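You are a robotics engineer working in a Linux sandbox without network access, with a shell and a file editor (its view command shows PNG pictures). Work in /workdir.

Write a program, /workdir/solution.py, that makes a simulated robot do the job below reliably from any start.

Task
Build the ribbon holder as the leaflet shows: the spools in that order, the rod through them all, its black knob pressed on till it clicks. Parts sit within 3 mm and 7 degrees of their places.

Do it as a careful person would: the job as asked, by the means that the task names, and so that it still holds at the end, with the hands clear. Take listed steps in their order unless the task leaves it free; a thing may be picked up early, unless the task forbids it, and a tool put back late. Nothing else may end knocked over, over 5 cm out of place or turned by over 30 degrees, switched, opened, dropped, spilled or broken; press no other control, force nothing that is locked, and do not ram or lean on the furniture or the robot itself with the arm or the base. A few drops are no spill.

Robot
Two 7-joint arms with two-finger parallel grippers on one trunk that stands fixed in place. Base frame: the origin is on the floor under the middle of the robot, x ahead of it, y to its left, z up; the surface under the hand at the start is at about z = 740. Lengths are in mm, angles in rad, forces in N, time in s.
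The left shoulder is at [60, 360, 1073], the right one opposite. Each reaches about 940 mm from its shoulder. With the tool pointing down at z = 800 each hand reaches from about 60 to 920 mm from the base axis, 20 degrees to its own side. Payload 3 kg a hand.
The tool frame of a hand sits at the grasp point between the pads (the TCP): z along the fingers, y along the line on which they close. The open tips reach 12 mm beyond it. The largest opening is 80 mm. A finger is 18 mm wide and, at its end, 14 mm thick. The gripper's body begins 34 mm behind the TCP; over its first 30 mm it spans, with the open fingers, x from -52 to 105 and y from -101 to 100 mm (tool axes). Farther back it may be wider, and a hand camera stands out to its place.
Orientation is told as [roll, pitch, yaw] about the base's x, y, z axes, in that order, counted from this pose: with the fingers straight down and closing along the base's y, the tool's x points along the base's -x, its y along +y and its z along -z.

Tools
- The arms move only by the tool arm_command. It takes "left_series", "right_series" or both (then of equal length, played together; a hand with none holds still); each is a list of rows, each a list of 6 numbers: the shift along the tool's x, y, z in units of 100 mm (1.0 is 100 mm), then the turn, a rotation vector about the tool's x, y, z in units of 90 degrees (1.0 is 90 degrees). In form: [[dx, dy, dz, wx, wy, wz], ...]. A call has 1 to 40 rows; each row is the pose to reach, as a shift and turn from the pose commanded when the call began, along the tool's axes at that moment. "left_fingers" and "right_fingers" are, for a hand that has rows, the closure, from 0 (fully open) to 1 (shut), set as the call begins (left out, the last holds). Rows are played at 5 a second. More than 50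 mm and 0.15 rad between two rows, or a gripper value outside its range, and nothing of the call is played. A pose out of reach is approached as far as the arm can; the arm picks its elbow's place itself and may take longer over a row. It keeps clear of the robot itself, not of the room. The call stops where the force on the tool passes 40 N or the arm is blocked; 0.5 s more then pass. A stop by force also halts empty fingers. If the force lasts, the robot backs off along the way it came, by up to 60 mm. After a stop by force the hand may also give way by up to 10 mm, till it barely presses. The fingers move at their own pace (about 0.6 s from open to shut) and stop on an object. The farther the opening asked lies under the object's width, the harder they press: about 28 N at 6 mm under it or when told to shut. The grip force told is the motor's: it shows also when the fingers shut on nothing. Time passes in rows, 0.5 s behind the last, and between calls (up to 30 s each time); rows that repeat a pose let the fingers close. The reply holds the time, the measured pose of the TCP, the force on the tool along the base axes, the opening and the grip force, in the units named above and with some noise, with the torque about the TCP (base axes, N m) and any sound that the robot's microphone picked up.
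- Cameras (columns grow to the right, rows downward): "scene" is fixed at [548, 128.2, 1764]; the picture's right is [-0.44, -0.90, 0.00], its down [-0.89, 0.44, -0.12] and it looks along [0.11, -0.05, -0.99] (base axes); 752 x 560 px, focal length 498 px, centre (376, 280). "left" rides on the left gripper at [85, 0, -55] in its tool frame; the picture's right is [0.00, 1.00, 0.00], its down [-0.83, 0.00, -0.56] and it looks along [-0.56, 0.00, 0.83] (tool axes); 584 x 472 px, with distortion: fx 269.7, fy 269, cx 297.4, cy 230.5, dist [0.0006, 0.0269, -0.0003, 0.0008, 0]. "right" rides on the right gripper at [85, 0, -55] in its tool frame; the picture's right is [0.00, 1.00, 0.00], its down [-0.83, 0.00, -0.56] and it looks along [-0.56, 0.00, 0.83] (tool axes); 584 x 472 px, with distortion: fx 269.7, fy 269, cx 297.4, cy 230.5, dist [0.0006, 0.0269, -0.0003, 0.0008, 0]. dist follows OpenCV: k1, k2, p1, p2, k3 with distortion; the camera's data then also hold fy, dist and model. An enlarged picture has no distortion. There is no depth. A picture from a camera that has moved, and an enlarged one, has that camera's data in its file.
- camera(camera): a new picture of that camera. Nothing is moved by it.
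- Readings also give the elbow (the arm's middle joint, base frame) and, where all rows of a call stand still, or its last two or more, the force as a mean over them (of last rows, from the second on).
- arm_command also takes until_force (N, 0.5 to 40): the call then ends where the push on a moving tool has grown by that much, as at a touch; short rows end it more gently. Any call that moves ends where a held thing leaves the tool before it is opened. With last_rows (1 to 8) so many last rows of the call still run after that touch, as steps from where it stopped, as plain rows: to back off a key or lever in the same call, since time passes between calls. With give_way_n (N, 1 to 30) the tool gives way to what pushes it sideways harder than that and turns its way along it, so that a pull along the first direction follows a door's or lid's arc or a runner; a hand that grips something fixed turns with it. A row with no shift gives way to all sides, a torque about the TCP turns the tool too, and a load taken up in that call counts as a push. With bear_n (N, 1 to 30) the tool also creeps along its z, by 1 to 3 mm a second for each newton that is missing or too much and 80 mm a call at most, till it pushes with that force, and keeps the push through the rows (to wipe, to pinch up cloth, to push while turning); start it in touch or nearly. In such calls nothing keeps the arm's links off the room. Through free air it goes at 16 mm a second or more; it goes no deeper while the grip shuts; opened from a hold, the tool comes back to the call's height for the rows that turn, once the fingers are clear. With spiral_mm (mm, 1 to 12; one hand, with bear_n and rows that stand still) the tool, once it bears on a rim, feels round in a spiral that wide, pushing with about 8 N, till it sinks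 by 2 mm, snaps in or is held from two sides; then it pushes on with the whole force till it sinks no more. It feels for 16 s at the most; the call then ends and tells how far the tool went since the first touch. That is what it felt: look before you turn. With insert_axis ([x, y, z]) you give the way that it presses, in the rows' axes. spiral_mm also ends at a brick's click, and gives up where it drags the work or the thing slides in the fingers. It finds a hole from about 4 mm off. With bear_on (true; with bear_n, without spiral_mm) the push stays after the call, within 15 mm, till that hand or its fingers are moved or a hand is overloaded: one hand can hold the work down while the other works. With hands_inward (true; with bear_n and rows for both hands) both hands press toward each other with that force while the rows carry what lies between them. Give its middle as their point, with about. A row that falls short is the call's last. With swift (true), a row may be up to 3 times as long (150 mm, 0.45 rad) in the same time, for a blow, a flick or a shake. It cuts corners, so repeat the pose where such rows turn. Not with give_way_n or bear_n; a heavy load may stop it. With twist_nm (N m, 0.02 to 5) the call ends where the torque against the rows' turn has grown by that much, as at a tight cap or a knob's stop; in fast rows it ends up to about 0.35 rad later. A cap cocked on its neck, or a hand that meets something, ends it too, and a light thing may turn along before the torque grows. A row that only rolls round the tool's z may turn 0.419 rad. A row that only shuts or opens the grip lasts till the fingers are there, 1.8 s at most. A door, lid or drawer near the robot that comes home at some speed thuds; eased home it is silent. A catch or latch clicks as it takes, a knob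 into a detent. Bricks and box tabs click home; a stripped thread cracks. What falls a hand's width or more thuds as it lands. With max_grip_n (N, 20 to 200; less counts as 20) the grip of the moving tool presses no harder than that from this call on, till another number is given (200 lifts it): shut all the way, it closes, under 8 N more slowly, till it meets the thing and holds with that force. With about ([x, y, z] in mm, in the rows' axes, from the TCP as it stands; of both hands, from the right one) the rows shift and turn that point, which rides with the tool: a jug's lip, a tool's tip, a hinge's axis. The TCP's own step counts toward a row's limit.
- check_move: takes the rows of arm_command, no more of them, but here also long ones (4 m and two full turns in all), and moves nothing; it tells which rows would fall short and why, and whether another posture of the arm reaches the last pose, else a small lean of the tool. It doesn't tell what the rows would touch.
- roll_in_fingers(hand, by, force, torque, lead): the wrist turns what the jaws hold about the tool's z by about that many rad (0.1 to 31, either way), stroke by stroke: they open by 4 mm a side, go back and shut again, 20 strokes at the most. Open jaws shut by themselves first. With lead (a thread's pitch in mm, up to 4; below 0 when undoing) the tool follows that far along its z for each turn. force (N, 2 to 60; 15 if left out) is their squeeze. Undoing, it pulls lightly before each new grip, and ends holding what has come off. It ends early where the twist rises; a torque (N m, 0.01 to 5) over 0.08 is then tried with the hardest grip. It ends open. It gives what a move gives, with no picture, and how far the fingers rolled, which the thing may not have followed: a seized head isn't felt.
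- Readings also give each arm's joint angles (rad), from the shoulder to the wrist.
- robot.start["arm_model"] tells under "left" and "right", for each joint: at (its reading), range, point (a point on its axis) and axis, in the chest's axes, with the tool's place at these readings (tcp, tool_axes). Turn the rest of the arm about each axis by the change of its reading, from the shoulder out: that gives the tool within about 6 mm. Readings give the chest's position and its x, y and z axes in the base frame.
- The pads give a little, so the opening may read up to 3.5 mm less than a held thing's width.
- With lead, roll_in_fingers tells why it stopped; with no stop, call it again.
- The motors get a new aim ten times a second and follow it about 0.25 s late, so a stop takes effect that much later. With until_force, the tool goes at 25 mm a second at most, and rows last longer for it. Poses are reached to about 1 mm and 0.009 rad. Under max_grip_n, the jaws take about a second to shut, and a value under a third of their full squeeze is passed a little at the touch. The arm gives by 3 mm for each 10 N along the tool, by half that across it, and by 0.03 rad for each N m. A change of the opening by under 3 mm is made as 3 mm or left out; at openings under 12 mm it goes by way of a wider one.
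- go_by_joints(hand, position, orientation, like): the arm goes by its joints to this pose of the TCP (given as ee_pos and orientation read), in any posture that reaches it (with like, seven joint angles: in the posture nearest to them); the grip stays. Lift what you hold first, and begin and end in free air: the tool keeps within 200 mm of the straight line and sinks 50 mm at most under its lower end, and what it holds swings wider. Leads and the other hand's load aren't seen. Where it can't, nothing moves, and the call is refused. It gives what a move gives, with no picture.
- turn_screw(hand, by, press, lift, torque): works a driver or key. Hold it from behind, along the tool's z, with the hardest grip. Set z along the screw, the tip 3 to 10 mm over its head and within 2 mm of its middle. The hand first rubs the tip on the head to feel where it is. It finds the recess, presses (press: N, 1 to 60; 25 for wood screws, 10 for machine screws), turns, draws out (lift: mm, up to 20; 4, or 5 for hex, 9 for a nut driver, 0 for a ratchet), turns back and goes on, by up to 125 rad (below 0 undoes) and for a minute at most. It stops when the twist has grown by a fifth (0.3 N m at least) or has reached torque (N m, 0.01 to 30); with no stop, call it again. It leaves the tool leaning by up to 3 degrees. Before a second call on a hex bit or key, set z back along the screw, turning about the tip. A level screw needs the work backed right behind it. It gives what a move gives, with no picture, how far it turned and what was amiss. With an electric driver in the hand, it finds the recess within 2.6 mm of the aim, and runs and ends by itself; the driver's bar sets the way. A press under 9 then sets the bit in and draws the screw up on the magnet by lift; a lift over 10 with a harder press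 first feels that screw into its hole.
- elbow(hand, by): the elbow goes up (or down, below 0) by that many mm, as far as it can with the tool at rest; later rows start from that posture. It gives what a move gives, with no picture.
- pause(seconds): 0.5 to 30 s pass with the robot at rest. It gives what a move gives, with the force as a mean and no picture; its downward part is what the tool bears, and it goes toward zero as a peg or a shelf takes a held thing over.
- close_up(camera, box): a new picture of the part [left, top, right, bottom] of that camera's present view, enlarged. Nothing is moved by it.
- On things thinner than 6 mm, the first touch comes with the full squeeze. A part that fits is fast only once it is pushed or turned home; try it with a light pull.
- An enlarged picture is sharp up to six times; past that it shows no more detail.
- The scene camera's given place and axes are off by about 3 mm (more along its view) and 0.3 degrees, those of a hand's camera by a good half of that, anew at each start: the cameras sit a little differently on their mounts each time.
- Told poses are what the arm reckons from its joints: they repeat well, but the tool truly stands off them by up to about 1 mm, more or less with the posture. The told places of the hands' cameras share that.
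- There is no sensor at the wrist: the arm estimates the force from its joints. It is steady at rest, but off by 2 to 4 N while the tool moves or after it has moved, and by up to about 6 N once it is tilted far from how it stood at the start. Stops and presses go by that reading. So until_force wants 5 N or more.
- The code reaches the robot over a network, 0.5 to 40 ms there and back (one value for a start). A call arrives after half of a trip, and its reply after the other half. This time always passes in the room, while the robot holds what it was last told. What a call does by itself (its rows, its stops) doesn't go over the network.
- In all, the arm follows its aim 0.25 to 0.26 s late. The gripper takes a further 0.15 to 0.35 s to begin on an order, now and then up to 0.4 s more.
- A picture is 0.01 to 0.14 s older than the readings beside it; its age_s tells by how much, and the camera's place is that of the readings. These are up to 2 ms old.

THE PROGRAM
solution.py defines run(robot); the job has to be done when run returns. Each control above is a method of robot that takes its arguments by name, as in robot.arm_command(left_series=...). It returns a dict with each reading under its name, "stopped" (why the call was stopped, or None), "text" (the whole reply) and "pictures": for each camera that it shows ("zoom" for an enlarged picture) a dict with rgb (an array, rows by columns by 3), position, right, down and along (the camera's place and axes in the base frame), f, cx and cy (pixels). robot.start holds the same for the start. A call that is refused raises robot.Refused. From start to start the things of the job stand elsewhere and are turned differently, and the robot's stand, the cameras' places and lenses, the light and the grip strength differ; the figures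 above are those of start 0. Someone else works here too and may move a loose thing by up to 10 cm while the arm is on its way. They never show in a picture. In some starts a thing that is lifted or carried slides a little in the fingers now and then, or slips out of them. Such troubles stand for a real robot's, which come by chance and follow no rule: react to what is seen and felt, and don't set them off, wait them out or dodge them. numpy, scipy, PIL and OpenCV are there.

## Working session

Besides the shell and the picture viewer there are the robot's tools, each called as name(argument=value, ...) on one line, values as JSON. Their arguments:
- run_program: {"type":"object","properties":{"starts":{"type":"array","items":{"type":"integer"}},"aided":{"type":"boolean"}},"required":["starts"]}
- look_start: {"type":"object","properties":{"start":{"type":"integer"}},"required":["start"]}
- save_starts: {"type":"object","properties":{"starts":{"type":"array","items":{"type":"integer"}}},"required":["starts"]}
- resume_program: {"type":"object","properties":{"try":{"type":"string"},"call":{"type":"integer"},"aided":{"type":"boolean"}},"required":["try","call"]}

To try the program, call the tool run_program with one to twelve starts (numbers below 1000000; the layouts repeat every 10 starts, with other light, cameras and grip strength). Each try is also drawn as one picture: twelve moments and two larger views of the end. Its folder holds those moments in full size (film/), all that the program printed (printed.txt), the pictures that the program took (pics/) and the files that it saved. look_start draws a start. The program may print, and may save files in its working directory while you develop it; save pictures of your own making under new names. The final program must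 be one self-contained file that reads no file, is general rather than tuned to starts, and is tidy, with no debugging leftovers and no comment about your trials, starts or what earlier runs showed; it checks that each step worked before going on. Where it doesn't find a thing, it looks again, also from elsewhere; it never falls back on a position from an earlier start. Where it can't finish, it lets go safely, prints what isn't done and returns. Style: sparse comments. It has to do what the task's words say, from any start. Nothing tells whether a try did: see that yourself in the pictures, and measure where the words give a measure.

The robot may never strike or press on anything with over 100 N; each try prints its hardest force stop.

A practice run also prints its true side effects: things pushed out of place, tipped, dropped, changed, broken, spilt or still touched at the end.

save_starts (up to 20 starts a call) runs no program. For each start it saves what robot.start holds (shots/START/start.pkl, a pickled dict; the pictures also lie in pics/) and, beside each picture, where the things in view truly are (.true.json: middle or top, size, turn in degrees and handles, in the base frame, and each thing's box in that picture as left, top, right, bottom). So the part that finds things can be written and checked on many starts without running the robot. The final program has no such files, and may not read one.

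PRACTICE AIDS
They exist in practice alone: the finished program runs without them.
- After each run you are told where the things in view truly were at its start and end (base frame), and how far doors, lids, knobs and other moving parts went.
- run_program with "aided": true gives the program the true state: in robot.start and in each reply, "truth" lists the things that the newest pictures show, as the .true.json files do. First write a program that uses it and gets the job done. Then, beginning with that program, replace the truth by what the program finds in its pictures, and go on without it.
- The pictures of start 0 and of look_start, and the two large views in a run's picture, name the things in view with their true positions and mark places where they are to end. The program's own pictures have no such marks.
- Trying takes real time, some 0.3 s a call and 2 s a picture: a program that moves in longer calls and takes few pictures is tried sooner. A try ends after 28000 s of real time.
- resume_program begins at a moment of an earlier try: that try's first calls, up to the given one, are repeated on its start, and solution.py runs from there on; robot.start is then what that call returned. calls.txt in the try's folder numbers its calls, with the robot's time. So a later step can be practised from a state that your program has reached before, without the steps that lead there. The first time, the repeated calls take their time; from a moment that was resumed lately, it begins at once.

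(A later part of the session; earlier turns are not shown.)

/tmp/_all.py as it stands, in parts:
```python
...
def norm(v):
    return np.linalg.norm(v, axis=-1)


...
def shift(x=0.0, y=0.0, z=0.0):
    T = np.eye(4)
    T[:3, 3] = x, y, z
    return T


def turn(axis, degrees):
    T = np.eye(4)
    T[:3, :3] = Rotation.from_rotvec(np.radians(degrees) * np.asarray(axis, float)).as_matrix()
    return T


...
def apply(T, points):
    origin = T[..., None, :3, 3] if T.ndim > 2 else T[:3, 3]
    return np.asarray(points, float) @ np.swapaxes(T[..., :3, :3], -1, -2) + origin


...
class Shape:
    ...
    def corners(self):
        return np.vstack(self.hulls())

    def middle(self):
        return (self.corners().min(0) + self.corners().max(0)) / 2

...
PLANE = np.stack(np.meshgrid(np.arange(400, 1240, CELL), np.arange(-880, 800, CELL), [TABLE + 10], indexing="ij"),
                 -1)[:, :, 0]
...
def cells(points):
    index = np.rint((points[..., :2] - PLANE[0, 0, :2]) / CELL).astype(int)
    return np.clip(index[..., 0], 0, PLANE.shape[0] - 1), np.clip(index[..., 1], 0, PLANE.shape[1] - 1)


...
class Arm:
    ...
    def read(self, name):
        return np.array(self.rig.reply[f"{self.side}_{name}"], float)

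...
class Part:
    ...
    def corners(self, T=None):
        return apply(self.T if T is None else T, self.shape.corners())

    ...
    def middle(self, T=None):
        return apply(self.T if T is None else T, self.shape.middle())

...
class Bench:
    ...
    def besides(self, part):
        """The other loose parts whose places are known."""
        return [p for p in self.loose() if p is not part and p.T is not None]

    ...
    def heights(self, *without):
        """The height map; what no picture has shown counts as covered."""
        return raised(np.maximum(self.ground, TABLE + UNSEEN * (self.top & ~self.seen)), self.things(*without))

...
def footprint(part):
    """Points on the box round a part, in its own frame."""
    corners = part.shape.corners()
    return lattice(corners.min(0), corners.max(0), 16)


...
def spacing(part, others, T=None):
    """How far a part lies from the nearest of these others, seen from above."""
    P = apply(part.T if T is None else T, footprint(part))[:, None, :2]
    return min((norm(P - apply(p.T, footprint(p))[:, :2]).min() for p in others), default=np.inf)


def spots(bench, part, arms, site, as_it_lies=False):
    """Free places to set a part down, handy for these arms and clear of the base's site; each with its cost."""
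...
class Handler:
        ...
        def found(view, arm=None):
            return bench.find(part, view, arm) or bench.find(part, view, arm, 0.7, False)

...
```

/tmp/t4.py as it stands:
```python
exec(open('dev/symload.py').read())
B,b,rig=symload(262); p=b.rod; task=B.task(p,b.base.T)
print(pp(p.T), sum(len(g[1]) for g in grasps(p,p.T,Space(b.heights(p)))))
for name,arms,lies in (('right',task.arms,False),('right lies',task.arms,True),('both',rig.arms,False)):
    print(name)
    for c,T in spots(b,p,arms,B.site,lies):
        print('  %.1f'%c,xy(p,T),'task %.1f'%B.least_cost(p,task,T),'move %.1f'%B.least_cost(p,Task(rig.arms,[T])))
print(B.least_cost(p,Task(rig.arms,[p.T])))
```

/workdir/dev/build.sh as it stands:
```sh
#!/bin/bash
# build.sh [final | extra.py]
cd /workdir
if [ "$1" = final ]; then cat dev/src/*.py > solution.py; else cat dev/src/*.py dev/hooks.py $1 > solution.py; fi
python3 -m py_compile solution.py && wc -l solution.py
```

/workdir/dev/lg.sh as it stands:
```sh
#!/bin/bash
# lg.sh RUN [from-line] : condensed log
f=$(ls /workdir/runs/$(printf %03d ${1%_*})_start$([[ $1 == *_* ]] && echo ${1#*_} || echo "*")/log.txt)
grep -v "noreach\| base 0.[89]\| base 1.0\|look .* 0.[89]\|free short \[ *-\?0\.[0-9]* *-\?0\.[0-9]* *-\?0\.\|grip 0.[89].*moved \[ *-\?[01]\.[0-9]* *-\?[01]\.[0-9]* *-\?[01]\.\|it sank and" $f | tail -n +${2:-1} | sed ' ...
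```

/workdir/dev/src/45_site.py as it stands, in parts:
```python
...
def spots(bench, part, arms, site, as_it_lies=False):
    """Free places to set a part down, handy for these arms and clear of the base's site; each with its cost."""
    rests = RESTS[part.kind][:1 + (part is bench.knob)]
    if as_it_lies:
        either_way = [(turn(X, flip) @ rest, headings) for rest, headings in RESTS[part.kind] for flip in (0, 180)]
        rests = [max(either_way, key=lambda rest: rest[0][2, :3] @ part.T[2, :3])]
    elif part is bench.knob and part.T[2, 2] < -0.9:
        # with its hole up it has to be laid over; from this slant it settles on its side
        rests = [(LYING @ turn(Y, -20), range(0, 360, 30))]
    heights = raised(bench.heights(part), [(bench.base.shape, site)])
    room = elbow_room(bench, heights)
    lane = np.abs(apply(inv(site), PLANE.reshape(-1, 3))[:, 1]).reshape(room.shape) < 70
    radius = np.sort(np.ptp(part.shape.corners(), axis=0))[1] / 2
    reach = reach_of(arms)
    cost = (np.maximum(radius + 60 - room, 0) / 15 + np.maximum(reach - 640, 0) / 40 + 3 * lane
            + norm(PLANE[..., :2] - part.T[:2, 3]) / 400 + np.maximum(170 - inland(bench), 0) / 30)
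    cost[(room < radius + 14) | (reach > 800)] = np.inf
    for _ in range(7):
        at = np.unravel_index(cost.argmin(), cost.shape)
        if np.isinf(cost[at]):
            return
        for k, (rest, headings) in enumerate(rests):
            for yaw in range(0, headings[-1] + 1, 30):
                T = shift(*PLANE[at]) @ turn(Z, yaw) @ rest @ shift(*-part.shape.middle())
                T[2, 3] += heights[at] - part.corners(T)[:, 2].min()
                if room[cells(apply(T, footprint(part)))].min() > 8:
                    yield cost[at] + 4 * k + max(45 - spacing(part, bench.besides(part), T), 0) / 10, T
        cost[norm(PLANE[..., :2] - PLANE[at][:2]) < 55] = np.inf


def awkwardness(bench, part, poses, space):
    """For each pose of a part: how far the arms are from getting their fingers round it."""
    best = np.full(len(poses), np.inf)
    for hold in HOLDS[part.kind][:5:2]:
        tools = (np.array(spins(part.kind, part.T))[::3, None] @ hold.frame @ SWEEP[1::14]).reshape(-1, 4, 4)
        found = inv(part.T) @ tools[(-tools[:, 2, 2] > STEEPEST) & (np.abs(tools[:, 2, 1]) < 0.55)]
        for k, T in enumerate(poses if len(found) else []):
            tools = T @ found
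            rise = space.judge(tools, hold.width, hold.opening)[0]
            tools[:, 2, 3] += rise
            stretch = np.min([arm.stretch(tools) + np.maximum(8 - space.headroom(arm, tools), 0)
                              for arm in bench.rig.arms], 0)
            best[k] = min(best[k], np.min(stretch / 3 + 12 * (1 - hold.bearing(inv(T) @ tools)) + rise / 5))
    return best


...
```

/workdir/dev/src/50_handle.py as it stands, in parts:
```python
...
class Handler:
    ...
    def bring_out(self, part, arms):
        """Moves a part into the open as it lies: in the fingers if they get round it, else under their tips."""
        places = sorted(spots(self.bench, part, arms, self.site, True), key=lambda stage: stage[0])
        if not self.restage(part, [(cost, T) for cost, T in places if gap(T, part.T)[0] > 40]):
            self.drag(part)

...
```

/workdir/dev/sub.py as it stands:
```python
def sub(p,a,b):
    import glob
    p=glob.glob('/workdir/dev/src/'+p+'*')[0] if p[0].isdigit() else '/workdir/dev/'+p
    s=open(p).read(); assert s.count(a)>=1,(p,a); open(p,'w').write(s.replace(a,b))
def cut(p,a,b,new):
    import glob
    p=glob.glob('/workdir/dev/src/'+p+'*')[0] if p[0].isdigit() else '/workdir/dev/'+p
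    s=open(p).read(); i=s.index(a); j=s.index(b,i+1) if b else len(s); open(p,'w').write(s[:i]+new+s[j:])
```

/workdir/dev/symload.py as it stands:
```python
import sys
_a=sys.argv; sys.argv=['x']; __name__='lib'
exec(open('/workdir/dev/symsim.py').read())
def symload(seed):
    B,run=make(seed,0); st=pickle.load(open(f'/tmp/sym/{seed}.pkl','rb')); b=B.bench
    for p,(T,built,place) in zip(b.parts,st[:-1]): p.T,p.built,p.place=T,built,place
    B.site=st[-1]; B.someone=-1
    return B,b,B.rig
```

```bash
cd /workdir; python3 - <<'E'
exec(open('dev/sub.py').read())
cut('45','''    for _ in range(7):
        at = np''','''def awkwardness''','''    found, centres = [], set()
    while len(centres) < 7 and np.isfinite(cost.min()):
        at = np.unravel_index(cost.argmin(), cost.shape)
        for k, (rest, headings) in enumerate(rests):
            for yaw in range(0, headings[-1] + 1, 30):
                T = shift(*PLANE[at]) @ turn(Z, yaw) @ rest @ shift(*-part.shape.middle())
                T[2, 3] += heights[at] - part.corners(T)[:, 2].min()
                if room[cells(apply(T, footprint(part)))].min() > 8:
                    found.append((cost[at] + 4 * k + max(45 - spacing(part, bench.besides(part), T), 0) / 10, T))
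                    centres.add(at)
        cost[norm(PLANE[..., :2] - PLANE[at][:2]) < (55 if at in centres else 20)] = np.inf
    return sorted(found, key=lambda spot: spot[0])


''')
sub('45','''clear of the base's site; each with its cost."""''','''clear of the base's site; by their costs."""''')
sub('50','''        places = sorted(spots(self.bench, part, arms, self.site, True), key=lambda stage: stage[0])
''','''        places = spots(self.bench, part, arms, self.site, True)
''')
E
time python3 /tmp/t4.py
```

```text
[806.82 158.5  751.31] [103.24 -80.86   5.48] 178
right
  5.9 (638,-534,751 -60) task 8.8 move inf
  5.9 (638,-534,751 120) task inf move inf
  6.2 (612,-430,751 -90) task 8.3 move inf
  6.2 (612,-430,751 89) task inf move inf
  7.8 (588,20,751 -90) task inf move inf
  7.8 (588,20,751 89) task 2.6 move 2.6
  8.0 (730,-134,759 180) task inf move inf
  8.0 (730,-134,759 0) task 7.1 move 0.9
  8.3 (588,-322,751 -90) task inf move 8.9
  8.3 (588,-322,751 89) task inf move inf
  8.4 (588,-378,751 -90) task inf move inf
  8.4 (588,-378,751 89) task inf move inf
  9.0 (592,112,751 -90) task inf move 0.9
  9.0 (592,112,751 89) task inf move inf
right lies
  5.9 (638,-534,751 -60) task 8.8 move inf
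  5.9 (638,-534,751 120) task inf move inf
  6.2 (612,-430,751 -90) task 8.3 move inf
  6.2 (612,-430,751 89) task inf move inf
  7.8 (588,20,751 -90) task inf move inf
  7.8 (588,20,751 89) task 2.6 move 2.6
  8.0 (730,-134,759 180) task inf move inf
  8.0 (730,-134,759 0) task 7.1 move 0.9
  8.3 (588,-322,751 -90) task inf move 8.9
  8.3 (588,-322,751 89) task inf move inf
  8.4 (588,-378,751 -90) task inf move inf
  8.4 (588,-378,751 89) task inf move inf
  9.0 (592,112,751 -90) task inf move 0.9
  9.0 (592,112,751 89) task inf move inf
both
  3.6 (812,140,751 -29) task inf move inf
  3.6 (812,140,751 149) task inf move inf
  4.2 (810,84,751 -90) task inf move 0.6
  4.2 (810,84,751 -60) task inf move inf
  4.2 (810,84,751 89) task inf move inf
  4.2 (810,84,751 120) task inf move inf
  5.9 (638,-534,751 -60) task 8.8 move inf
  5.9 (638,-534,751 120) task inf move inf
  6.1 (694,438,751 180) task inf move 1.0
  6.1 (694,438,751 0) task inf move 1.4
  6.2 (612,-430,751 -90) task 8.3 move inf
  6.2 (612,-430,751 89) task inf move inf
  7.3 (590,116,751 -90) task inf move 0.9
  7.3 (590,116,751 89) task inf move inf
  8.0 (730,-134,759 180) task inf move inf
  8.0 (730,-134,759 0) task 7.1 move 0.9
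0.5212284250872062
real	0m11.667s
user	0m11.228s
sys	0m0.712s
```

```bash
cd /workdir; cat /tmp/sa.txt /tmp/sb.txt | grep -v "troubles 0"; pkill -f symsim; export OMP_NUM_THREADS=1 OPENBLAS_NUM_THREADS=1; (nohup nice python3 dev/symsim.py 400 520 0.35 > /tmp/sa.txt 2>&1 &); dev/build.sh
```

```text
203 47_239 ok picks 20 slips 4 drags 1 troubles 1 {'TROUBLE no way to take the knob'} 84s
210 48_246 ok picks 24 slips 4 drags 4 troubles 1 {'TROUBLE the green spool can be neither taken nor drawn nearer'} 59s
213 48_249 ok picks 20 slips 3 drags 2 troubles 1 {'TROUBLE no way to take the knob'} 139s
262 47_240 FAIL rod picks 143 slips 3 drags 101 troubles 9 {'TROUBLE the rod can be neither taken nor drawn nearer'} 174s
275 48_253 ok picks 28 slips 4 drags 1 troubles 2 {'TROUBLE the base can be neither taken nor drawn nearer'} 117s
2482 solution.py
```

run_program(starts=[292,295,298,299,300,301,302,303,304,305,306,307])

```text
start 292: the program ran to its end; ended at 553 s after 353 calls; force stops 0; side effects: none; picture: runs/057_start292/film.png
truly, at the start (base frame, mm): ribbon holder base middle [756.0, -77.0, 751.0], turned -113.0 degrees; satin ribbon spool middle [795.0, 98.0, 771.0], turned 38.0 degrees; satin ribbon spool middle [705.0, 181.0, 771.0], turned 38.0 degrees; satin ribbon spool middle [795.0, 208.0, 771.0], turned 38.0 degrees; satin ribbon spool middle [705.0, 125.0, 771.0], turned 38.0 degrees; satin ribbon spool middle [795.0, 153.0, 771.0], turned 38.0 degrees; end panel middle [866.0, -282.0, 754.0], turned 13.0 degrees; end panel middle [612.0, -178.0, 746.0], turned -94.0 degrees; spool rod middle [757.0, -457.0, 764.0], turned -87.0 degrees; top rail middle [726.0, -388.0, 754.0], turned 3.0 degrees; rod knob middle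 [636.0, -331.0, 758.0], turned -115.0 degrees; reel board middle [750.0, 153.0, 747.0], turned -90.0 degrees; holder parts board middle [753.0, -382.0, 752.0], turned -87.0 degrees
truly, at the end (base frame, mm): ribbon holder base middle [690.0, -69.0, 751.0], turned -70.0 degrees; satin ribbon spool middle [671.0, -15.0, 778.0], turned 20.0 degrees; satin ribbon spool middle [681.0, -42.0, 778.0], turned 20.0 degrees; satin ribbon spool middle [691.0, -69.0, 778.0], turned -160.0 degrees; satin ribbon spool middle [700.0, -97.0, 778.0], turned 20.0 degrees; satin ribbon spool middle [710.0, -124.0, 778.0], turned 20.0 degrees; end panel middle [719.0, -148.0, 796.0], turned 108.0 degrees; end panel middle [662.0, 10.0, 796.0], turned -69.0 degrees; spool rod middle [691.0, -72.0, 778.0], turned 20.0 degrees; top rail middle [691.0, -69.0, 834.0], turned 110.0 degrees; rod knob middle [656.0, 26.0, 778.0], turned 20.0 degrees; holder parts board middle [753.0, -382.0, 752.0], turned -87.0 degrees
The ribbon holder is built.

start 295: the program ran to its end; ended at 578 s after 376 calls; force stops 0; side effects: none; picture: runs/057_start295/film.png
truly, at the start (base frame, mm): ribbon holder base middle [783.0, -45.0, 751.0], turned 48.0 degrees; satin ribbon spool middle [795.0, 148.0, 771.0], turned 38.0 degrees; satin ribbon spool middle [705.0, 231.0, 771.0], turned 38.0 degrees; satin ribbon spool middle [795.0, 258.0, 771.0], turned 38.0 degrees; satin ribbon spool middle [705.0, 175.0, 771.0], turned 38.0 degrees; satin ribbon spool middle [795.0, 203.0, 771.0], turned 38.0 degrees; end panel middle [608.0, -25.0, 746.0], turned 131.0 degrees; end panel middle [757.0, -229.0, 754.0], turned -14.0 degrees; spool rod middle [769.0, -379.0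, 764.0], turned -90.0 degrees; top rail middle [741.0, -309.0, 754.0], turned 0.0 degrees; rod knob middle [645.0, -196.0, 758.0], turned 44.0 degrees; reel board middle [750.0, 203.0, 747.0], turned -90.0 degrees; holder parts board middle [768.0, -304.0, 752.0], turned -90.0 degrees
truly, at the end (base frame, mm): ribbon holder base middle [637.0, -15.0, 751.0], turned -90.0 degrees; satin ribbon spool middle [637.0, 43.0, 778.0], turned 180.0 degrees; satin ribbon spool middle [637.0, 14.0, 778.0], turned 0.0 degrees; satin ribbon spool middle [637.0, -14.0, 778.0], turned 180.0 degrees; satin ribbon spool middle [637.0, -44.0, 778.0], turned 0.0 degrees; satin ribbon spool middle [637.0, -73.0, 778.0], turned 0.0 degrees; end panel middle [637.0, -99.0, 796.0], turned 85.0 degrees; end panel middle [637.0, 69.0, 796.0], turned -84.0 degrees; spool rod middle [637.0, -18.0, 778.0], turned 0.0 degrees; top rail middle [638.0, -14.0, 834.0], turned 90.0 degrees; rod knob middle [637.0, 86.0, 778.0], turned 180.0 degrees
The ribbon holder is built.

start 298: the program ran to its end; ended at 616 s after 412 calls; force stops 0; side effects: none; picture: runs/057_start298/film.png
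truly, at the start (base frame, mm): ribbon holder base middle [809.0, -99.0, 751.0], turned -7.0 degrees; satin ribbon spool middle [795.0, 98.0, 771.0], turned 38.0 degrees; satin ribbon spool middle [705.0, 181.0, 771.0], turned 38.0 degrees; satin ribbon spool middle [795.0, 208.0, 771.0], turned 38.0 degrees; satin ribbon spool middle [705.0, 125.0, 771.0], turned 38.0 degrees; satin ribbon spool middle [795.0, 153.0, 771.0], turned 38.0 degrees; end panel middle [682.0, -265.0, 754.0], turned 57.0 degrees; end panel middle [628.0, -84.0, 746.0], turned -101.0 degrees; spool rod middle [751.0, -420.0, 764.0], turned -90.0 degrees; top rail middle [723.0, -350.0, 754.0], turned 0.0 degrees; rod knob middle [698.0, -497.0, 750.0], turned -16.0 degrees; holder parts board middle [750.0, -345.0, 752.0], turned -90.0 degrees; yellow t-shirt middle [772.0, -623.0, 762.0], its own corners (two of the hem, then the upper outer ends) [[721.0, -630.0, 745.0], [740.0, -621.0, 742.0], [810.0, -680.0, 741.0], [688.0, -545.0, 741.0]], the middle of its top edge [820.0, -579.0, 742.0], 22% lying open
truly, at the end (base frame, mm): ribbon holder base middle [631.0, -56.0, 751.0], turned -90.0 degrees; satin ribbon spool middle [631.0, 1.0, 778.0], turned 0.0 degrees; satin ribbon spool middle [631.0, -28.0, 778.0], turned 180.0 degrees; satin ribbon spool middle [631.0, -56.0, 778.0], turned 0.0 degrees; satin ribbon spool middle [631.0, -85.0, 778.0], turned 0.0 degrees; satin ribbon spool middle [631.0, -114.0, 778.0], turned 0.0 degrees; end panel middle [631.0, 28.0, 796.0], turned -90.0 degrees; end panel middle [631.0, -140.0, 796.0], turned 89.0 degrees; spool rod middle [631.0, -59.0, 778.0], turned 0.0 degrees; top rail middle [631.0, -56.0, 834.0], turned 90.0 degrees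; rod knob middle [632.0, 45.0, 778.0], turned 180.0 degrees; holder parts board middle [750.0, -345.0, 752.0], turned -90.0 degrees
The ribbon holder is built.

start 299: the program ran to its end; ended at 617 s after 379 calls; force stops 0; side effects: none; picture: runs/057_start299/film.png
truly, at the start (base frame, mm): ribbon holder base middle [743.0, -144.0, 751.0], turned 136.0 degrees; satin ribbon spool middle [795.0, 48.0, 771.0], turned 38.0 degrees; satin ribbon spool middle [705.0, 131.0, 771.0], turned 38.0 degrees; satin ribbon spool middle [795.0, 158.0, 771.0], turned 38.0 degrees; satin ribbon spool middle [705.0, 75.0, 771.0], turned 38.0 degrees; satin ribbon spool middle [795.0, 103.0, 771.0], turned 38.0 degrees; end panel middle [917.0, -213.0, 746.0], turned 88.0 degrees; end panel middle [764.0, -325.0, 754.0], turned -175.0 degrees; spool rod middle [751.0, -470.0, 764.0], turned -90.0 degrees; top rail middle [707.0, -408.0, 754.0], turned -1.0 degrees; rod knob middle [668.0, -325.0, 758.0], turned 76.0 degrees; holder parts board middle [750.0, -395.0, 752.0], turned -90.0 degrees; yellow t-shirt middle [772.0, -673.0, 762.0], its own corners (two of the hem, then the upper outer ends) [[721.0, -680.0, 745.0], [740.0, -671.0, 742.0], [810.0, -730.0, 741.0], [688.0, -595.0, 741.0]], the middle of its top edge [820.0, -629.0, 742.0], 22% lying open
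truly, at the end (base frame, mm): ribbon holder base middle [631.0, -116.0, 751.0], turned -91.0 degrees; satin ribbon spool middle [631.0, -58.0, 778.0], turned -1.0 degrees; satin ribbon spool middle [631.0, -87.0, 778.0], turned -1.0 degrees; satin ribbon spool middle [631.0, -115.0, 778.0], turned 179.0 degrees; satin ribbon spool middle [630.0, -145.0, 778.0], turned 179.0 degrees; satin ribbon spool middle [630.0, -174.0, 778.0], turned 179.0 degrees; end panel middle [630.0, -200.0, 796.0], turned 83.0 degrees; end panel middle [632.0, -32.0, 796.0], turned -69.0 degrees; spool rod middle [631.0, -119.0, 778.0], turned -1.0 degrees; top rail middle [631.0, -116.0, 834.0], turned 89.0 degrees; rod knob middle [632.0, -15.0, 778.0], turned -1.0 degrees; holder parts board middle [750.0, -395.0, 752.0], turned -90.0 degrees
The ribbon holder is built.

start 300: the program ran to its end; ended at 668 s after 451 calls; force stops 0; side effects: none; picture: runs/057_start300/film.png
truly, at the start (base frame, mm): ribbon holder base middle [733.0, 63.0, 751.0], turned 51.0 degrees; satin ribbon spool middle [795.0, 248.0, 771.0], turned 38.0 degrees; satin ribbon spool middle [705.0, 331.0, 771.0], turned 38.0 degrees; satin ribbon spool middle [795.0, 358.0, 771.0], turned 38.0 degrees; satin ribbon spool middle [705.0, 275.0, 771.0], turned 38.0 degrees; satin ribbon spool middle [795.0, 303.0, 771.0], turned 38.0 degrees; end panel middle [600.0, 256.0, 746.0], turned 88.0 degrees; end panel middle [727.0, -127.0, 754.0], turned 3.0 degrees; spool rod middle [751.0, -270.0, 764.0], turned -90.0 degrees; top rail middle [723.0, -200.0, 754.0], turned 0.0 degrees; rod knob middle [897.0, 101.0, 750.0], turned -15.0 degrees; holder parts board middle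 [750.0, -195.0, 752.0], turned -90.0 degrees; reel board middle [750.0, 303.0, 747.0], turned -90.0 degrees; yellow t-shirt middle [772.0, -473.0, 762.0], its own corners (two of the hem, then the upper outer ends) [[721.0, -480.0, 745.0], [740.0, -471.0, 742.0], [810.0, -530.0, 741.0], [688.0, -395.0, 741.0]], the middle of its top edge [820.0, -429.0, 742.0], 22% lying open
truly, at the end (base frame, mm): ribbon holder base middle [689.0, 75.0, 751.0], turned -70.0 degrees; satin ribbon spool middle [669.0, 129.0, 778.0], turned 20.0 degrees; satin ribbon spool middle [679.0, 102.0, 778.0], turned 20.0 degrees; satin ribbon spool middle [689.0, 75.0, 778.0], turned 20.0 degrees; satin ribbon spool middle [699.0, 47.0, 778.0], turned -160.0 degrees; satin ribbon spool middle [709.0, 20.0, 778.0], turned -160.0 degrees; end panel middle [661.0, 154.0, 796.0], turned 110.0 degrees; end panel middle [717.0, -4.0, 796.0], turned -70.0 degrees; spool rod middle [690.0, 72.0, 778.0], turned 20.0 degrees; top rail middle [689.0, 74.0, 834.0], turned -70.0 degrees; rod knob middle [655.0, 169.0, 778.0], turned 20.0 degrees
The ribbon holder is built.

start 301: the program ran to its end; ended at 663 s after 411 calls; force stops 0; side effects: none; picture: runs/057_start301/film.png
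truly, at the start (base frame, mm): ribbon holder base middle [796.0, -159.0, 751.0], turned -102.0 degrees; satin ribbon spool middle [795.0, 48.0, 771.0], turned 38.0 degrees; satin ribbon spool middle [705.0, 131.0, 771.0], turned 38.0 degrees; satin ribbon spool middle [795.0, 158.0, 771.0], turned 38.0 degrees; satin ribbon spool middle [705.0, 75.0, 771.0], turned 38.0 degrees; satin ribbon spool middle [795.0, 103.0, 771.0], turned 38.0 degrees; end panel middle [935.0, -267.0, 746.0], turned -121.0 degrees; end panel middle [637.0, -177.0, 746.0], turned 7.0 degrees; spool rod middle [730.0, -497.0, 764.0], turned -91.0 degrees; top rail middle [704.0, -383.0, 754.0], turned -151.0 degrees; rod knob middle [633.0, -278.0, 750.0], turned -91.0 degrees; reel board middle [750.0, 103.0, 747.0], turned -90.0 degrees; holder parts board middle [730.0, -421.0, 752.0], turned -91.0 degrees; yellow t-shirt middle [772.0, -673.0, 762.0], its own corners (two of the hem, then the upper outer ends) [[721.0, -680.0, 745.0], [740.0, -671.0, 742.0], [810.0, -730.0, 741.0], [688.0, -595.0, 741.0]], the middle of its top edge [820.0, -629.0, 742.0], 22% lying open
truly, at the end (base frame, mm): ribbon holder base middle [633.0, -108.0, 751.0], turned -90.0 degrees; satin ribbon spool middle [633.0, -50.0, 778.0], turned 0.0 degrees; satin ribbon spool middle [633.0, -80.0, 778.0], turned 0.0 degrees; satin ribbon spool middle [633.0, -108.0, 778.0], turned 0.0 degrees; satin ribbon spool middle [633.0, -137.0, 778.0], turned 0.0 degrees; satin ribbon spool middle [632.0, -166.0, 778.0], turned 0.0 degrees; end panel middle [632.0, -192.0, 796.0], turned -90.0 degrees; end panel middle [634.0, -24.0, 796.0], turned 90.0 degrees; spool rod middle [633.0, -111.0, 778.0], turned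 0.0 degrees; top rail middle [633.0, -108.0, 834.0], turned -91.0 degrees; rod knob middle [634.0, -7.0, 778.0], turned -1.0 degrees; holder parts board middle [730.0, -423.0, 752.0], turned -90.0 degrees
The ribbon holder is built.

start 302: the program ran to its end; ended at 551 s after 353 calls; force stops 0; side effects: none; picture: runs/057_start302/film.png
truly, at the start (base frame, mm): ribbon holder base middle [756.0, -77.0, 751.0], turned -113.0 degrees; satin ribbon spool middle [795.0, 98.0, 771.0], turned 38.0 degrees; satin ribbon spool middle [705.0, 181.0, 771.0], turned 38.0 degrees; satin ribbon spool middle [795.0, 208.0, 771.0], turned 38.0 degrees; satin ribbon spool middle [705.0, 125.0, 771.0], turned 38.0 degrees; satin ribbon spool middle [795.0, 153.0, 771.0], turned 38.0 degrees; end panel middle [866.0, -282.0, 754.0], turned 13.0 degrees; end panel middle [612.0, -178.0, 746.0], turned -94.0 degrees; spool rod middle [757.0, -457.0, 764.0], turned -87.0 degrees; top rail middle [726.0, -388.0, 754.0], turned 3.0 degrees; rod knob middle [636.0, -331.0, 758.0], turned -115.0 degrees; reel board middle [750.0, 153.0, 747.0], turned -90.0 degrees; holder parts board middle [753.0, -382.0, 752.0], turned -87.0 degrees
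truly, at the end (base frame, mm): ribbon holder base middle [689.0, -66.0, 751.0], turned -71.0 degrees; satin ribbon spool middle [670.0, -11.0, 778.0], turned 19.0 degrees; satin ribbon spool middle [679.0, -38.0, 778.0], turned 19.0 degrees; satin ribbon spool middle [689.0, -66.0, 778.0], turned -161.0 degrees; satin ribbon spool middle [699.0, -93.0, 778.0], turned 19.0 degrees; satin ribbon spool middle [709.0, -121.0, 778.0], turned -161.0 degrees; end panel middle [717.0, -145.0, 796.0], turned 110.0 degrees; end panel middle [661.0, 14.0, 796.0], turned -71.0 degrees; spool rod middle [690.0, -68.0, 778.0], turned 19.0 degrees; top rail middle [689.0, -65.0, 834.0], turned 109.0 degrees; rod knob middle [656.0, 30.0, 778.0], turned 19.0 degrees; holder parts board middle [753.0, -382.0, 752.0], turned -87.0 degrees
The ribbon holder is built.

start 303: the program ran to its end; ended at 464 s after 323 calls; force stops 0; side effects: none; picture: runs/057_start303/film.png
truly, at the start (base frame, mm): ribbon holder base middle [824.0, 80.0, 751.0], turned 47.0 degrees; satin ribbon spool middle [795.0, 248.0, 771.0], turned 38.0 degrees; satin ribbon spool middle [705.0, 331.0, 771.0], turned 38.0 degrees; satin ribbon spool middle [795.0, 358.0, 771.0], turned 38.0 degrees; satin ribbon spool middle [705.0, 275.0, 771.0], turned 38.0 degrees; satin ribbon spool middle [795.0, 303.0, 771.0], turned 38.0 degrees; end panel middle [628.0, 137.0, 746.0], turned 2.0 degrees; end panel middle [632.0, -3.0, 746.0], turned -91.0 degrees; spool rod middle [784.0, -278.0, 764.0], turned -80.0 degrees; top rail middle [745.0, -214.0, 754.0], turned 10.0 degrees; rod knob middle [645.0, -290.0, 758.0], turned 105.0 degrees; reel board middle [750.0, 303.0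, 747.0], turned -90.0 degrees; holder parts board middle [770.0, -204.0, 752.0], turned -80.0 degrees; yellow t-shirt middle [772.0, -473.0, 762.0], its own corners (two of the hem, then the upper outer ends) [[721.0, -480.0, 745.0], [740.0, -471.0, 742.0], [810.0, -530.0, 741.0], [688.0, -395.0, 741.0]], the middle of its top edge [820.0, -429.0, 742.0], 22% lying open
truly, at the end (base frame, mm): ribbon holder base middle [713.0, 24.0, 751.0], turned -110.0 degrees; satin ribbon spool middle [733.0, 79.0, 778.0], turned -20.0 degrees; satin ribbon spool middle [723.0, 51.0, 778.0], turned -20.0 degrees; satin ribbon spool middle [713.0, 25.0, 778.0], turned 160.0 degrees; satin ribbon spool middle [704.0, -3.0, 778.0], turned 160.0 degrees; satin ribbon spool middle [694.0, -30.0, 778.0], turned -20.0 degrees; end panel middle [742.0, 103.0, 796.0], turned -108.0 degrees; end panel middle [685.0, -55.0, 796.0], turned 69.0 degrees; spool rod middle [713.0, 22.0, 778.0], turned -20.0 degrees; top rail middle [714.0, 24.0, 834.0], turned 70.0 degrees; rod knob middle [747.0, 119.0, 778.0], turned 160.0 degrees
The ribbon holder is built.

start 304: the program ran to its end; ended at 513 s after 351 calls; force stops 0; side effects: none; picture: runs/057_start304/film.png
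truly, at the start (base frame, mm): ribbon holder base middle [769.0, -60.0, 751.0], turned -94.0 degrees; satin ribbon spool middle [790.0, 151.0, 771.0], turned 37.0 degrees; satin ribbon spool middle [702.0, 236.0, 771.0], turned 36.0 degrees; satin ribbon spool middle [793.0, 260.0, 771.0], turned 36.0 degrees; satin ribbon spool middle [700.0, 180.0, 771.0], turned 37.0 degrees; satin ribbon spool middle [791.0, 206.0, 771.0], turned 36.0 degrees; end panel middle [649.0, -174.0, 751.0], turned 75.0 degrees; end panel middle [849.0, -222.0, 754.0], turned 160.0 degrees; spool rod middle [732.0, -380.0, 764.0], turned -87.0 degrees; top rail middle [700.0, -311.0, 754.0], turned 3.0 degrees; rod knob middle [897.0, -98.0, 750.0], turned 33.0 degrees; holder parts board middle [727.0, -305.0, 752.0], turned -87.0 degrees; reel board middle [746.0, 207.0, 747.0], turned -91.0 degrees
truly, at the end (base frame, mm): ribbon holder base middle [631.0, 4.0, 751.0], turned -90.0 degrees; satin ribbon spool middle [630.0, 62.0, 778.0], turned 0.0 degrees; satin ribbon spool middle [631.0, 34.0, 778.0], turned 0.0 degrees; satin ribbon spool middle [631.0, 4.0, 778.0], turned 0.0 degrees; satin ribbon spool middle [631.0, -25.0, 778.0], turned 0.0 degrees; satin ribbon spool middle [631.0, -53.0, 778.0], turned -180.0 degrees; end panel middle [631.0, -80.0, 796.0], turned -92.0 degrees; end panel middle [630.0, 88.0, 796.0], turned 94.0 degrees; spool rod middle [631.0, 1.0, 778.0], turned 0.0 degrees; top rail middle [630.0, 5.0, 834.0], turned 90.0 degrees; rod knob middle [630.0, 105.0, 778.0], turned 0.0 degrees; holder parts board middle [727.0, -305.0, 752.0], turned -87.0 degrees
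The ribbon holder is built.

start 305: the program ran to its end; ended at 583 s after 395 calls; force stops 0; side effects: none; picture: runs/057_start305/film.png
truly, at the start (base frame, mm): ribbon holder base middle [783.0, -45.0, 751.0], turned 48.0 degrees; satin ribbon spool middle [795.0, 148.0, 771.0], turned 38.0 degrees; satin ribbon spool middle [705.0, 231.0, 771.0], turned 38.0 degrees; satin ribbon spool middle [795.0, 258.0, 771.0], turned 38.0 degrees; satin ribbon spool middle [705.0, 175.0, 771.0], turned 38.0 degrees; satin ribbon spool middle [795.0, 203.0, 771.0], turned 38.0 degrees; end panel middle [608.0, -25.0, 746.0], turned 131.0 degrees; end panel middle [757.0, -229.0, 754.0], turned -14.0 degrees; spool rod middle [769.0, -379.0, 764.0], turned -90.0 degrees; top rail middle [741.0, -309.0, 754.0], turned 0.0 degrees; rod knob middle [645.0, -196.0, 758.0], turned 44.0 degrees; holder parts board middle [768.0, -304.0, 752.0], turned -90.0 degrees; reel board middle [750.0, 203.0, 747.0], turned -90.0 degrees; yellow t-shirt middle [772.0, -573.0, 762.0], its own corners (two of the hem, then the upper outer ends) [[721.0, -580.0, 745.0], [740.0, -571.0, 742.0], [810.0, -630.0, 741.0], [688.0, -495.0, 741.0]], the middle of its top edge [820.0, -529.0, 742.0], 22% lying open
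truly, at the end (base frame, mm): ribbon holder base middle [634.0, -16.0, 751.0], turned -90.0 degrees; satin ribbon spool middle [635.0, 42.0, 778.0], turned 0.0 degrees; satin ribbon spool middle [634.0, 13.0, 778.0], turned 0.0 degrees; satin ribbon spool middle [634.0, -16.0, 778.0], turned 0.0 degrees; satin ribbon spool middle [634.0, -45.0, 778.0], turned 0.0 degrees; satin ribbon spool middle [634.0, -74.0, 778.0], turned 0.0 degrees; end panel middle [635.0, 68.0, 796.0], turned -90.0 degrees; end panel middle [634.0, -100.0, 796.0], turned 89.0 degrees; spool rod middle [635.0, -19.0, 778.0], turned 0.0 degrees; top rail middle [635.0, -16.0, 834.0], turned 90.0 degrees; rod knob middle [635.0, 84.0, 778.0], turned 180.0 degrees
The ribbon holder is built.

start 306: the program ran to its end; ended at 479 s after 331 calls; force stops 0; side effects: none; picture: runs/057_start306/film.png
truly, at the start (base frame, mm): ribbon holder base middle [817.0, -93.0, 751.0], turned -19.0 degrees; satin ribbon spool middle [795.0, 98.0, 771.0], turned 38.0 degrees; satin ribbon spool middle [705.0, 181.0, 771.0], turned 38.0 degrees; satin ribbon spool middle [795.0, 208.0, 771.0], turned 38.0 degrees; satin ribbon spool middle [705.0, 125.0, 771.0], turned 38.0 degrees; satin ribbon spool middle [795.0, 153.0, 771.0], turned 38.0 degrees; end panel middle [586.0, -13.0, 746.0], turned -89.0 degrees; end panel middle [597.0, -155.0, 746.0], turned -103.0 degrees; spool rod middle [773.0, -451.0, 764.0], turned -94.0 degrees; top rail middle [751.0, -379.0, 754.0], turned -4.0 degrees; rod knob middle [662.0, -203.0, 750.0], turned -44.0 degrees; reel board middle [750.0, 153.0, 747.0], turned -90.0 degrees; holder parts board middle [778.0, -376.0, 752.0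], turned -94.0 degrees
truly, at the end (base frame, mm): ribbon holder base middle [698.0, -70.0, 751.0], turned -70.0 degrees; satin ribbon spool middle [679.0, -16.0, 778.0], turned 20.0 degrees; satin ribbon spool middle [689.0, -43.0, 778.0], turned 20.0 degrees; satin ribbon spool middle [698.0, -70.0, 778.0], turned -160.0 degrees; satin ribbon spool middle [708.0, -97.0, 778.0], turned 20.0 degrees; satin ribbon spool middle [718.0, -124.0, 778.0], turned 20.0 degrees; end panel middle [727.0, -149.0, 796.0], turned -70.0 degrees; end panel middle [670.0, 9.0, 796.0], turned 110.0 degrees; spool rod middle [699.0, -72.0, 778.0], turned 20.0 degrees; top rail middle [699.0, -70.0, 834.0], turned -70.0 degrees; rod knob middle [664.0, 25.0, 778.0], turned 20.0 degrees
The ribbon holder is built.

start 307: the program ran to its end; ended at 707 s after 413 calls; force stops 0; side effects: none; picture: runs/057_start307/film.png
truly, at the start (base frame, mm): ribbon holder base middle [745.0, -49.0, 751.0], turned -138.0 degrees; satin ribbon spool middle [795.0, 148.0, 771.0], turned 38.0 degrees; satin ribbon spool middle [705.0, 231.0, 771.0], turned 38.0 degrees; satin ribbon spool middle [795.0, 258.0, 771.0], turned 38.0 degrees; satin ribbon spool middle [705.0, 175.0, 771.0], turned 38.0 degrees; satin ribbon spool middle [795.0, 203.0, 771.0], turned 38.0 degrees; end panel middle [674.0, -223.0, 754.0], turned -5.0 degrees; end panel middle [888.0, -298.0, 752.0], turned -73.0 degrees; spool rod middle [726.0, -373.0, 764.0], turned -95.0 degrees; top rail middle [683.0, -286.0, 754.0], turned -2.0 degrees; rod knob middle [812.0, -309.0, 758.0], turned 63.0 degrees; holder parts board middle [732.0, -298.0, 752.0], turned -95.0 degrees; reel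 board middle [750.0, 203.0, 747.0], turned -90.0 degrees
truly, at the end (base frame, mm): ribbon holder base middle [631.0, -9.0, 751.0], turned -90.0 degrees; satin ribbon spool middle [631.0, 49.0, 778.0], turned -180.0 degrees; satin ribbon spool middle [631.0, 20.0, 778.0], turned 0.0 degrees; satin ribbon spool middle [632.0, -9.0, 778.0], turned -180.0 degrees; satin ribbon spool middle [631.0, -38.0, 778.0], turned 0.0 degrees; satin ribbon spool middle [632.0, -67.0, 778.0], turned 0.0 degrees; end panel middle [631.0, 75.0, 796.0], turned 127.0 degrees; end panel middle [632.0, -93.0, 796.0], turned -72.0 degrees; spool rod middle [632.0, -12.0, 778.0], turned 0.0 degrees; top rail middle [632.0, -9.0, 834.0], turned 90.0 degrees; rod knob middle [631.0, 91.0, 778.0], turned 0.0 degrees; holder parts board middle [732.0, -297.0, 752.0], turned -95.0 degrees
The ribbon holder is built.
```

```bash
cd /workdir; for d in runs/057_*; do echo $d; grep -E "TROUBLE|CRASH|SWING|drag" $d/log.txt | cut -c1-130; done; grep -v "troubles 0" /tmp/sa.txt; wc -l /tmp/sa.txt
```

```text
runs/057_start292
runs/057_start295
 83    TROUBLE in pick the fingers did not close on the first panel
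runs/057_start298
 48   TROUBLE in lay_base the right arm stopped on its way: stopped in row 10 (right hand): the held thing left the tool; the comm
 49   TROUBLE the base slipped out of the fingers
164   TROUBLE in lower the left arm stopped on its way: stopped in row 7 (left hand): the held thing left the tool; the commanded 
165   TROUBLE the red spool slipped out of the fingers
runs/057_start299
 43      TROUBLE in pick there is no way to take the knob
 89    drag second panel
 95    drag second panel
runs/057_start300
122   TROUBLE in lower the right arm stopped on its way: stopped in row 5 (right hand): the held thing left the tool; the commande
123   TROUBLE the first panel slipped out of the fingers
263   TROUBLE in lower the left arm stopped on its way: stopped in row 8 (left hand): the held thing left the tool; the commanded 
264   TROUBLE the blue spool slipped out of the fingers
runs/057_start301
 54    drag second panel
 57    drag second panel
 79   TROUBLE in lower the right arm stopped on its way: stopped in row 4 (right hand): the held thing left the tool; the commande
 80   TROUBLE the second panel slipped out of the fingers
100   TROUBLE in lower the right arm stopped on its way: stopped in row 5 (right hand): the held thing left the tool; the commande
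101   TROUBLE the second panel slipped out of the fingers
342   TROUBLE in pick the fingers did not close on the knob
runs/057_start302
runs/057_start303
runs/057_start304
287   TROUBLE in pick the fingers did not close on the knob
runs/057_start305
runs/057_start306
297   TROUBLE in lower the right arm stopped on its way: stopped in row 4 (right hand): the held thing left the tool; the commande
298   TROUBLE the top rail slipped out of the fingers
runs/057_start307
 30   TROUBLE in pick the fingers did not close on the base
 35  TROUBLE in see_base the base is not where it was
 60     TROUBLE in pick there is no way to take the knob
 99    drag second panel
104    drag second panel
402 49_264 FAIL knob picks 38 slips 4 drags 0 troubles 12 {'TROUBLE the knob can be neither taken nor drawn nearer'} 801s
13 /tmp/sa.txt
```

View /workdir/runs/057_start307/film.png

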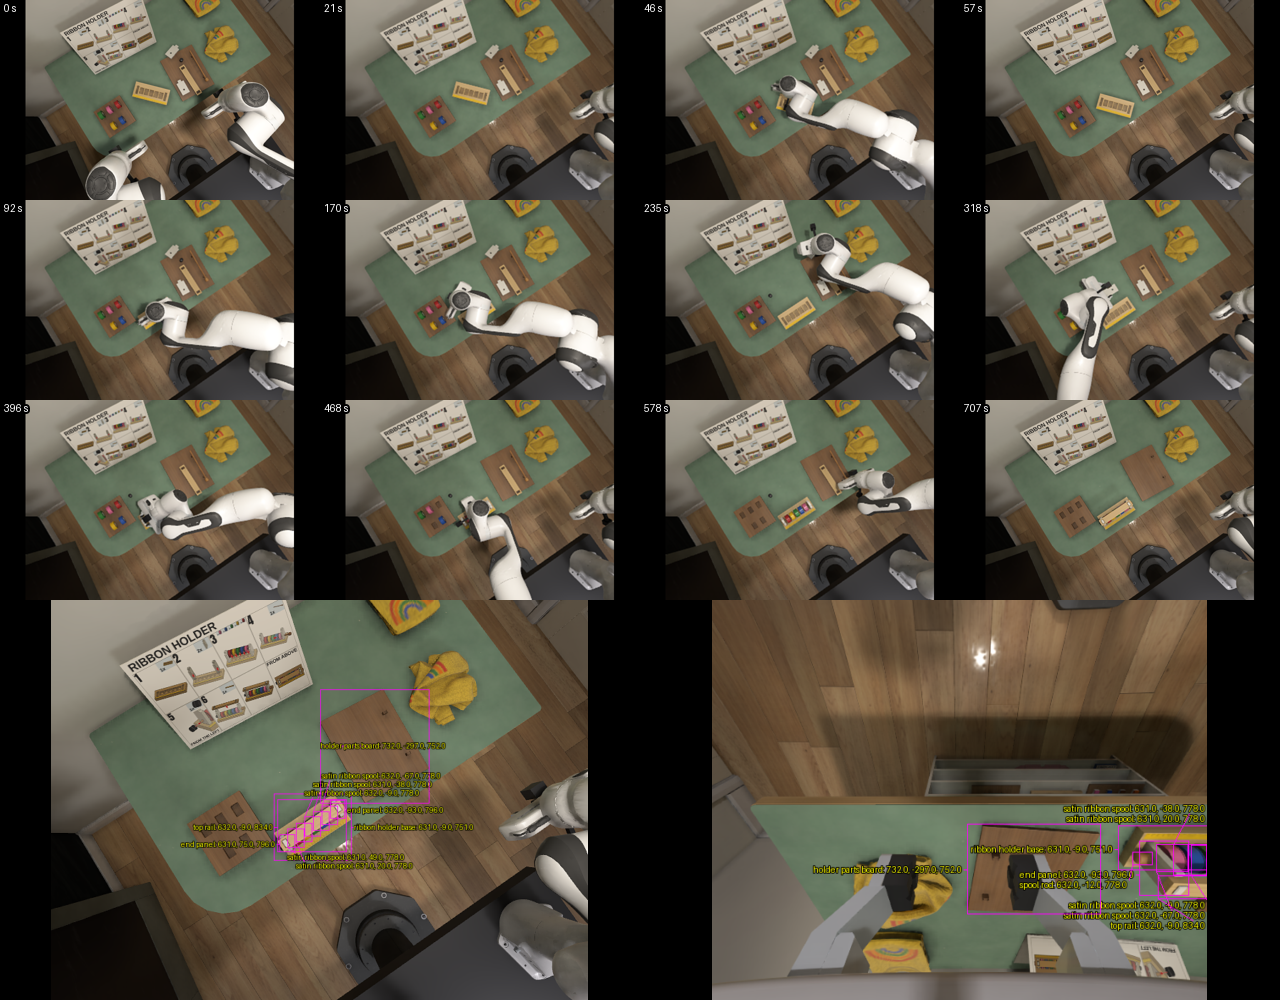

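```bash
cd /workdir; grep -n "" /tmp/sym/402.txt | tail -52 | head -34 | cut -c1-120; dev/lg.sh 57_307 | sed -n 14,40p
```

```text
18:SLIP first panel (725,-89,746 -152)
19:TROUBLE slipped
20:pick first panel (725,-89,746 -152) l5.6(711,-96,756 y-152 t40 > 619,-72,811 y-89 t-49)
21:  BUILT
22:pick red spool (790,151,771 -91) l2.3(790,149,776 y-91 t18 > 620,56,783 y-89 t18)
23:  BUILT
24:pick yellow spool (702,237,771 -91) l1.6(702,236,776 y-91 t9 > 620,28,783 y-89 t10)
25:  BUILT
26:pick green spool (793,261,771 -91) l2.5(793,260,776 y-91 t10 > 620,0,783 y-89 t10)
27:  BUILT
28:pick blue spool (701,180,771 -91) l2.3(701,181,776 y88 t9 > 620,-28,783 y90 t9)
29:  BUILT
30:pick pink spool (792,206,771 -91) l2.3(792,208,776 y88 t17 > 619,-56,783 y90 t17)
31:  BUILT
32:pick rod (731,-382,764 3) r3.6(631,-388,772 y3 t-22 > 618,-101,786 y90 t-22)
33:  BUILT
34:pick top rail (700,-313,754 3) r0.0(700,-313,761 y3 t0 > 710,-315,761 y0 t0)
35:  set (710,-316,754 0)
36:TROUBLE the knob can be neither taken nor drawn nearer
37:pick top rail (710,-316,754 0) r0.0(710,-316,761 y0 t0 > 710,-316,761 y0 t0)
38:  set (710,-316,754 0)
39:TROUBLE the knob can be neither taken nor drawn nearer
40:pick top rail (710,-316,754 0) r0.0(710,-316,761 y0 t0 > 710,-316,761 y0 t0)
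41:  set (710,-316,754 0)
42:TROUBLE the knob can be neither taken nor drawn nearer
43:pick top rail (710,-316,754 0) r0.0(710,-316,761 y0 t0 > 710,-316,761 y0 t0)
44:  set (710,-316,754 0)
45:TROUBLE the knob can be neither taken nor drawn nearer
46:pick top rail (710,-316,754 0) r0.0(710,-316,761 y0 t0 > 710,-316,761 y0 t0)
47:  set (710,-316,754 0)
48:TROUBLE the knob can be neither taken nor drawn nearer
49:pick top rail (710,-316,754 0) r0.0(710,-316,761 y0 t0 > 710,-316,761 y0 t0)
50:  set (710,-316,754 0)
51:TROUBLE the knob can be neither taken nor drawn nearer
 22 find knob [ 816.1 -312.4 759. ] [ 0.9 0.5 -0. ]
 22 mounts ['[ 0.6 -1.6 -1.1] [ 0. -0. -0.]', '[ 0.2 0.6 -1.9] [-0. 0. 0.]']
 22 == lay_base wall 149
 30 TROUBLE in pick the fingers did not close on the base
 30 == clear_hands wall 173
 35 TROUBLE in see_base the base is not where it was
 35 search base
 37 find base [671.4 -28.8 751.3] [-0.8 -0.7 -0. ]
 39 == lay_base wall 202
 47 picked base right c0.1 [670.8 -28.2 764.3] y-49.3 t-0.2 -> [629.7 -10. 765.3] y-0.0 t-0.2 w34.6
 52 feel right hit short [ 0.4 -0.9 3.2] F [-0.3 -1. -2.3]
 55 == lower second panel wall 234
 55 gather
 55 restage knob 30
 60 TROUBLE in pick there is no way to take the knob
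 60 restage knob 30
 65 look knob 0.77 [ 811.8 -309. 758. ] moved [-0. 0.5 -0. ] [ 0. -0. 0.]
 69 picked knob right c0.1 [ 810.6 -309.3 763.7] y15.1 t-12.0 -> [748.9 41.3 755.7] y30.1 t-12.0 w21.0
 74 feel right hit short [0. 0.2 3.2] F [ 0.1 -0.5 0.1]
 78 restage knob 17
 89 picked knob left c0.8 [749.5 41.9 757.3] y-0.5 t-12.2 -> [801.5 62.5 757.3] y-45.5 t-12.2 w21.0
 95 feel left free short [ 0.7 -0.1 4.1] F [-0.4 0.3 5.6]
 99 restage second panel 30
 99 bring_out second panel 
 99 restage second panel 54
 99 drag second panel
104 restage second panel 30
```

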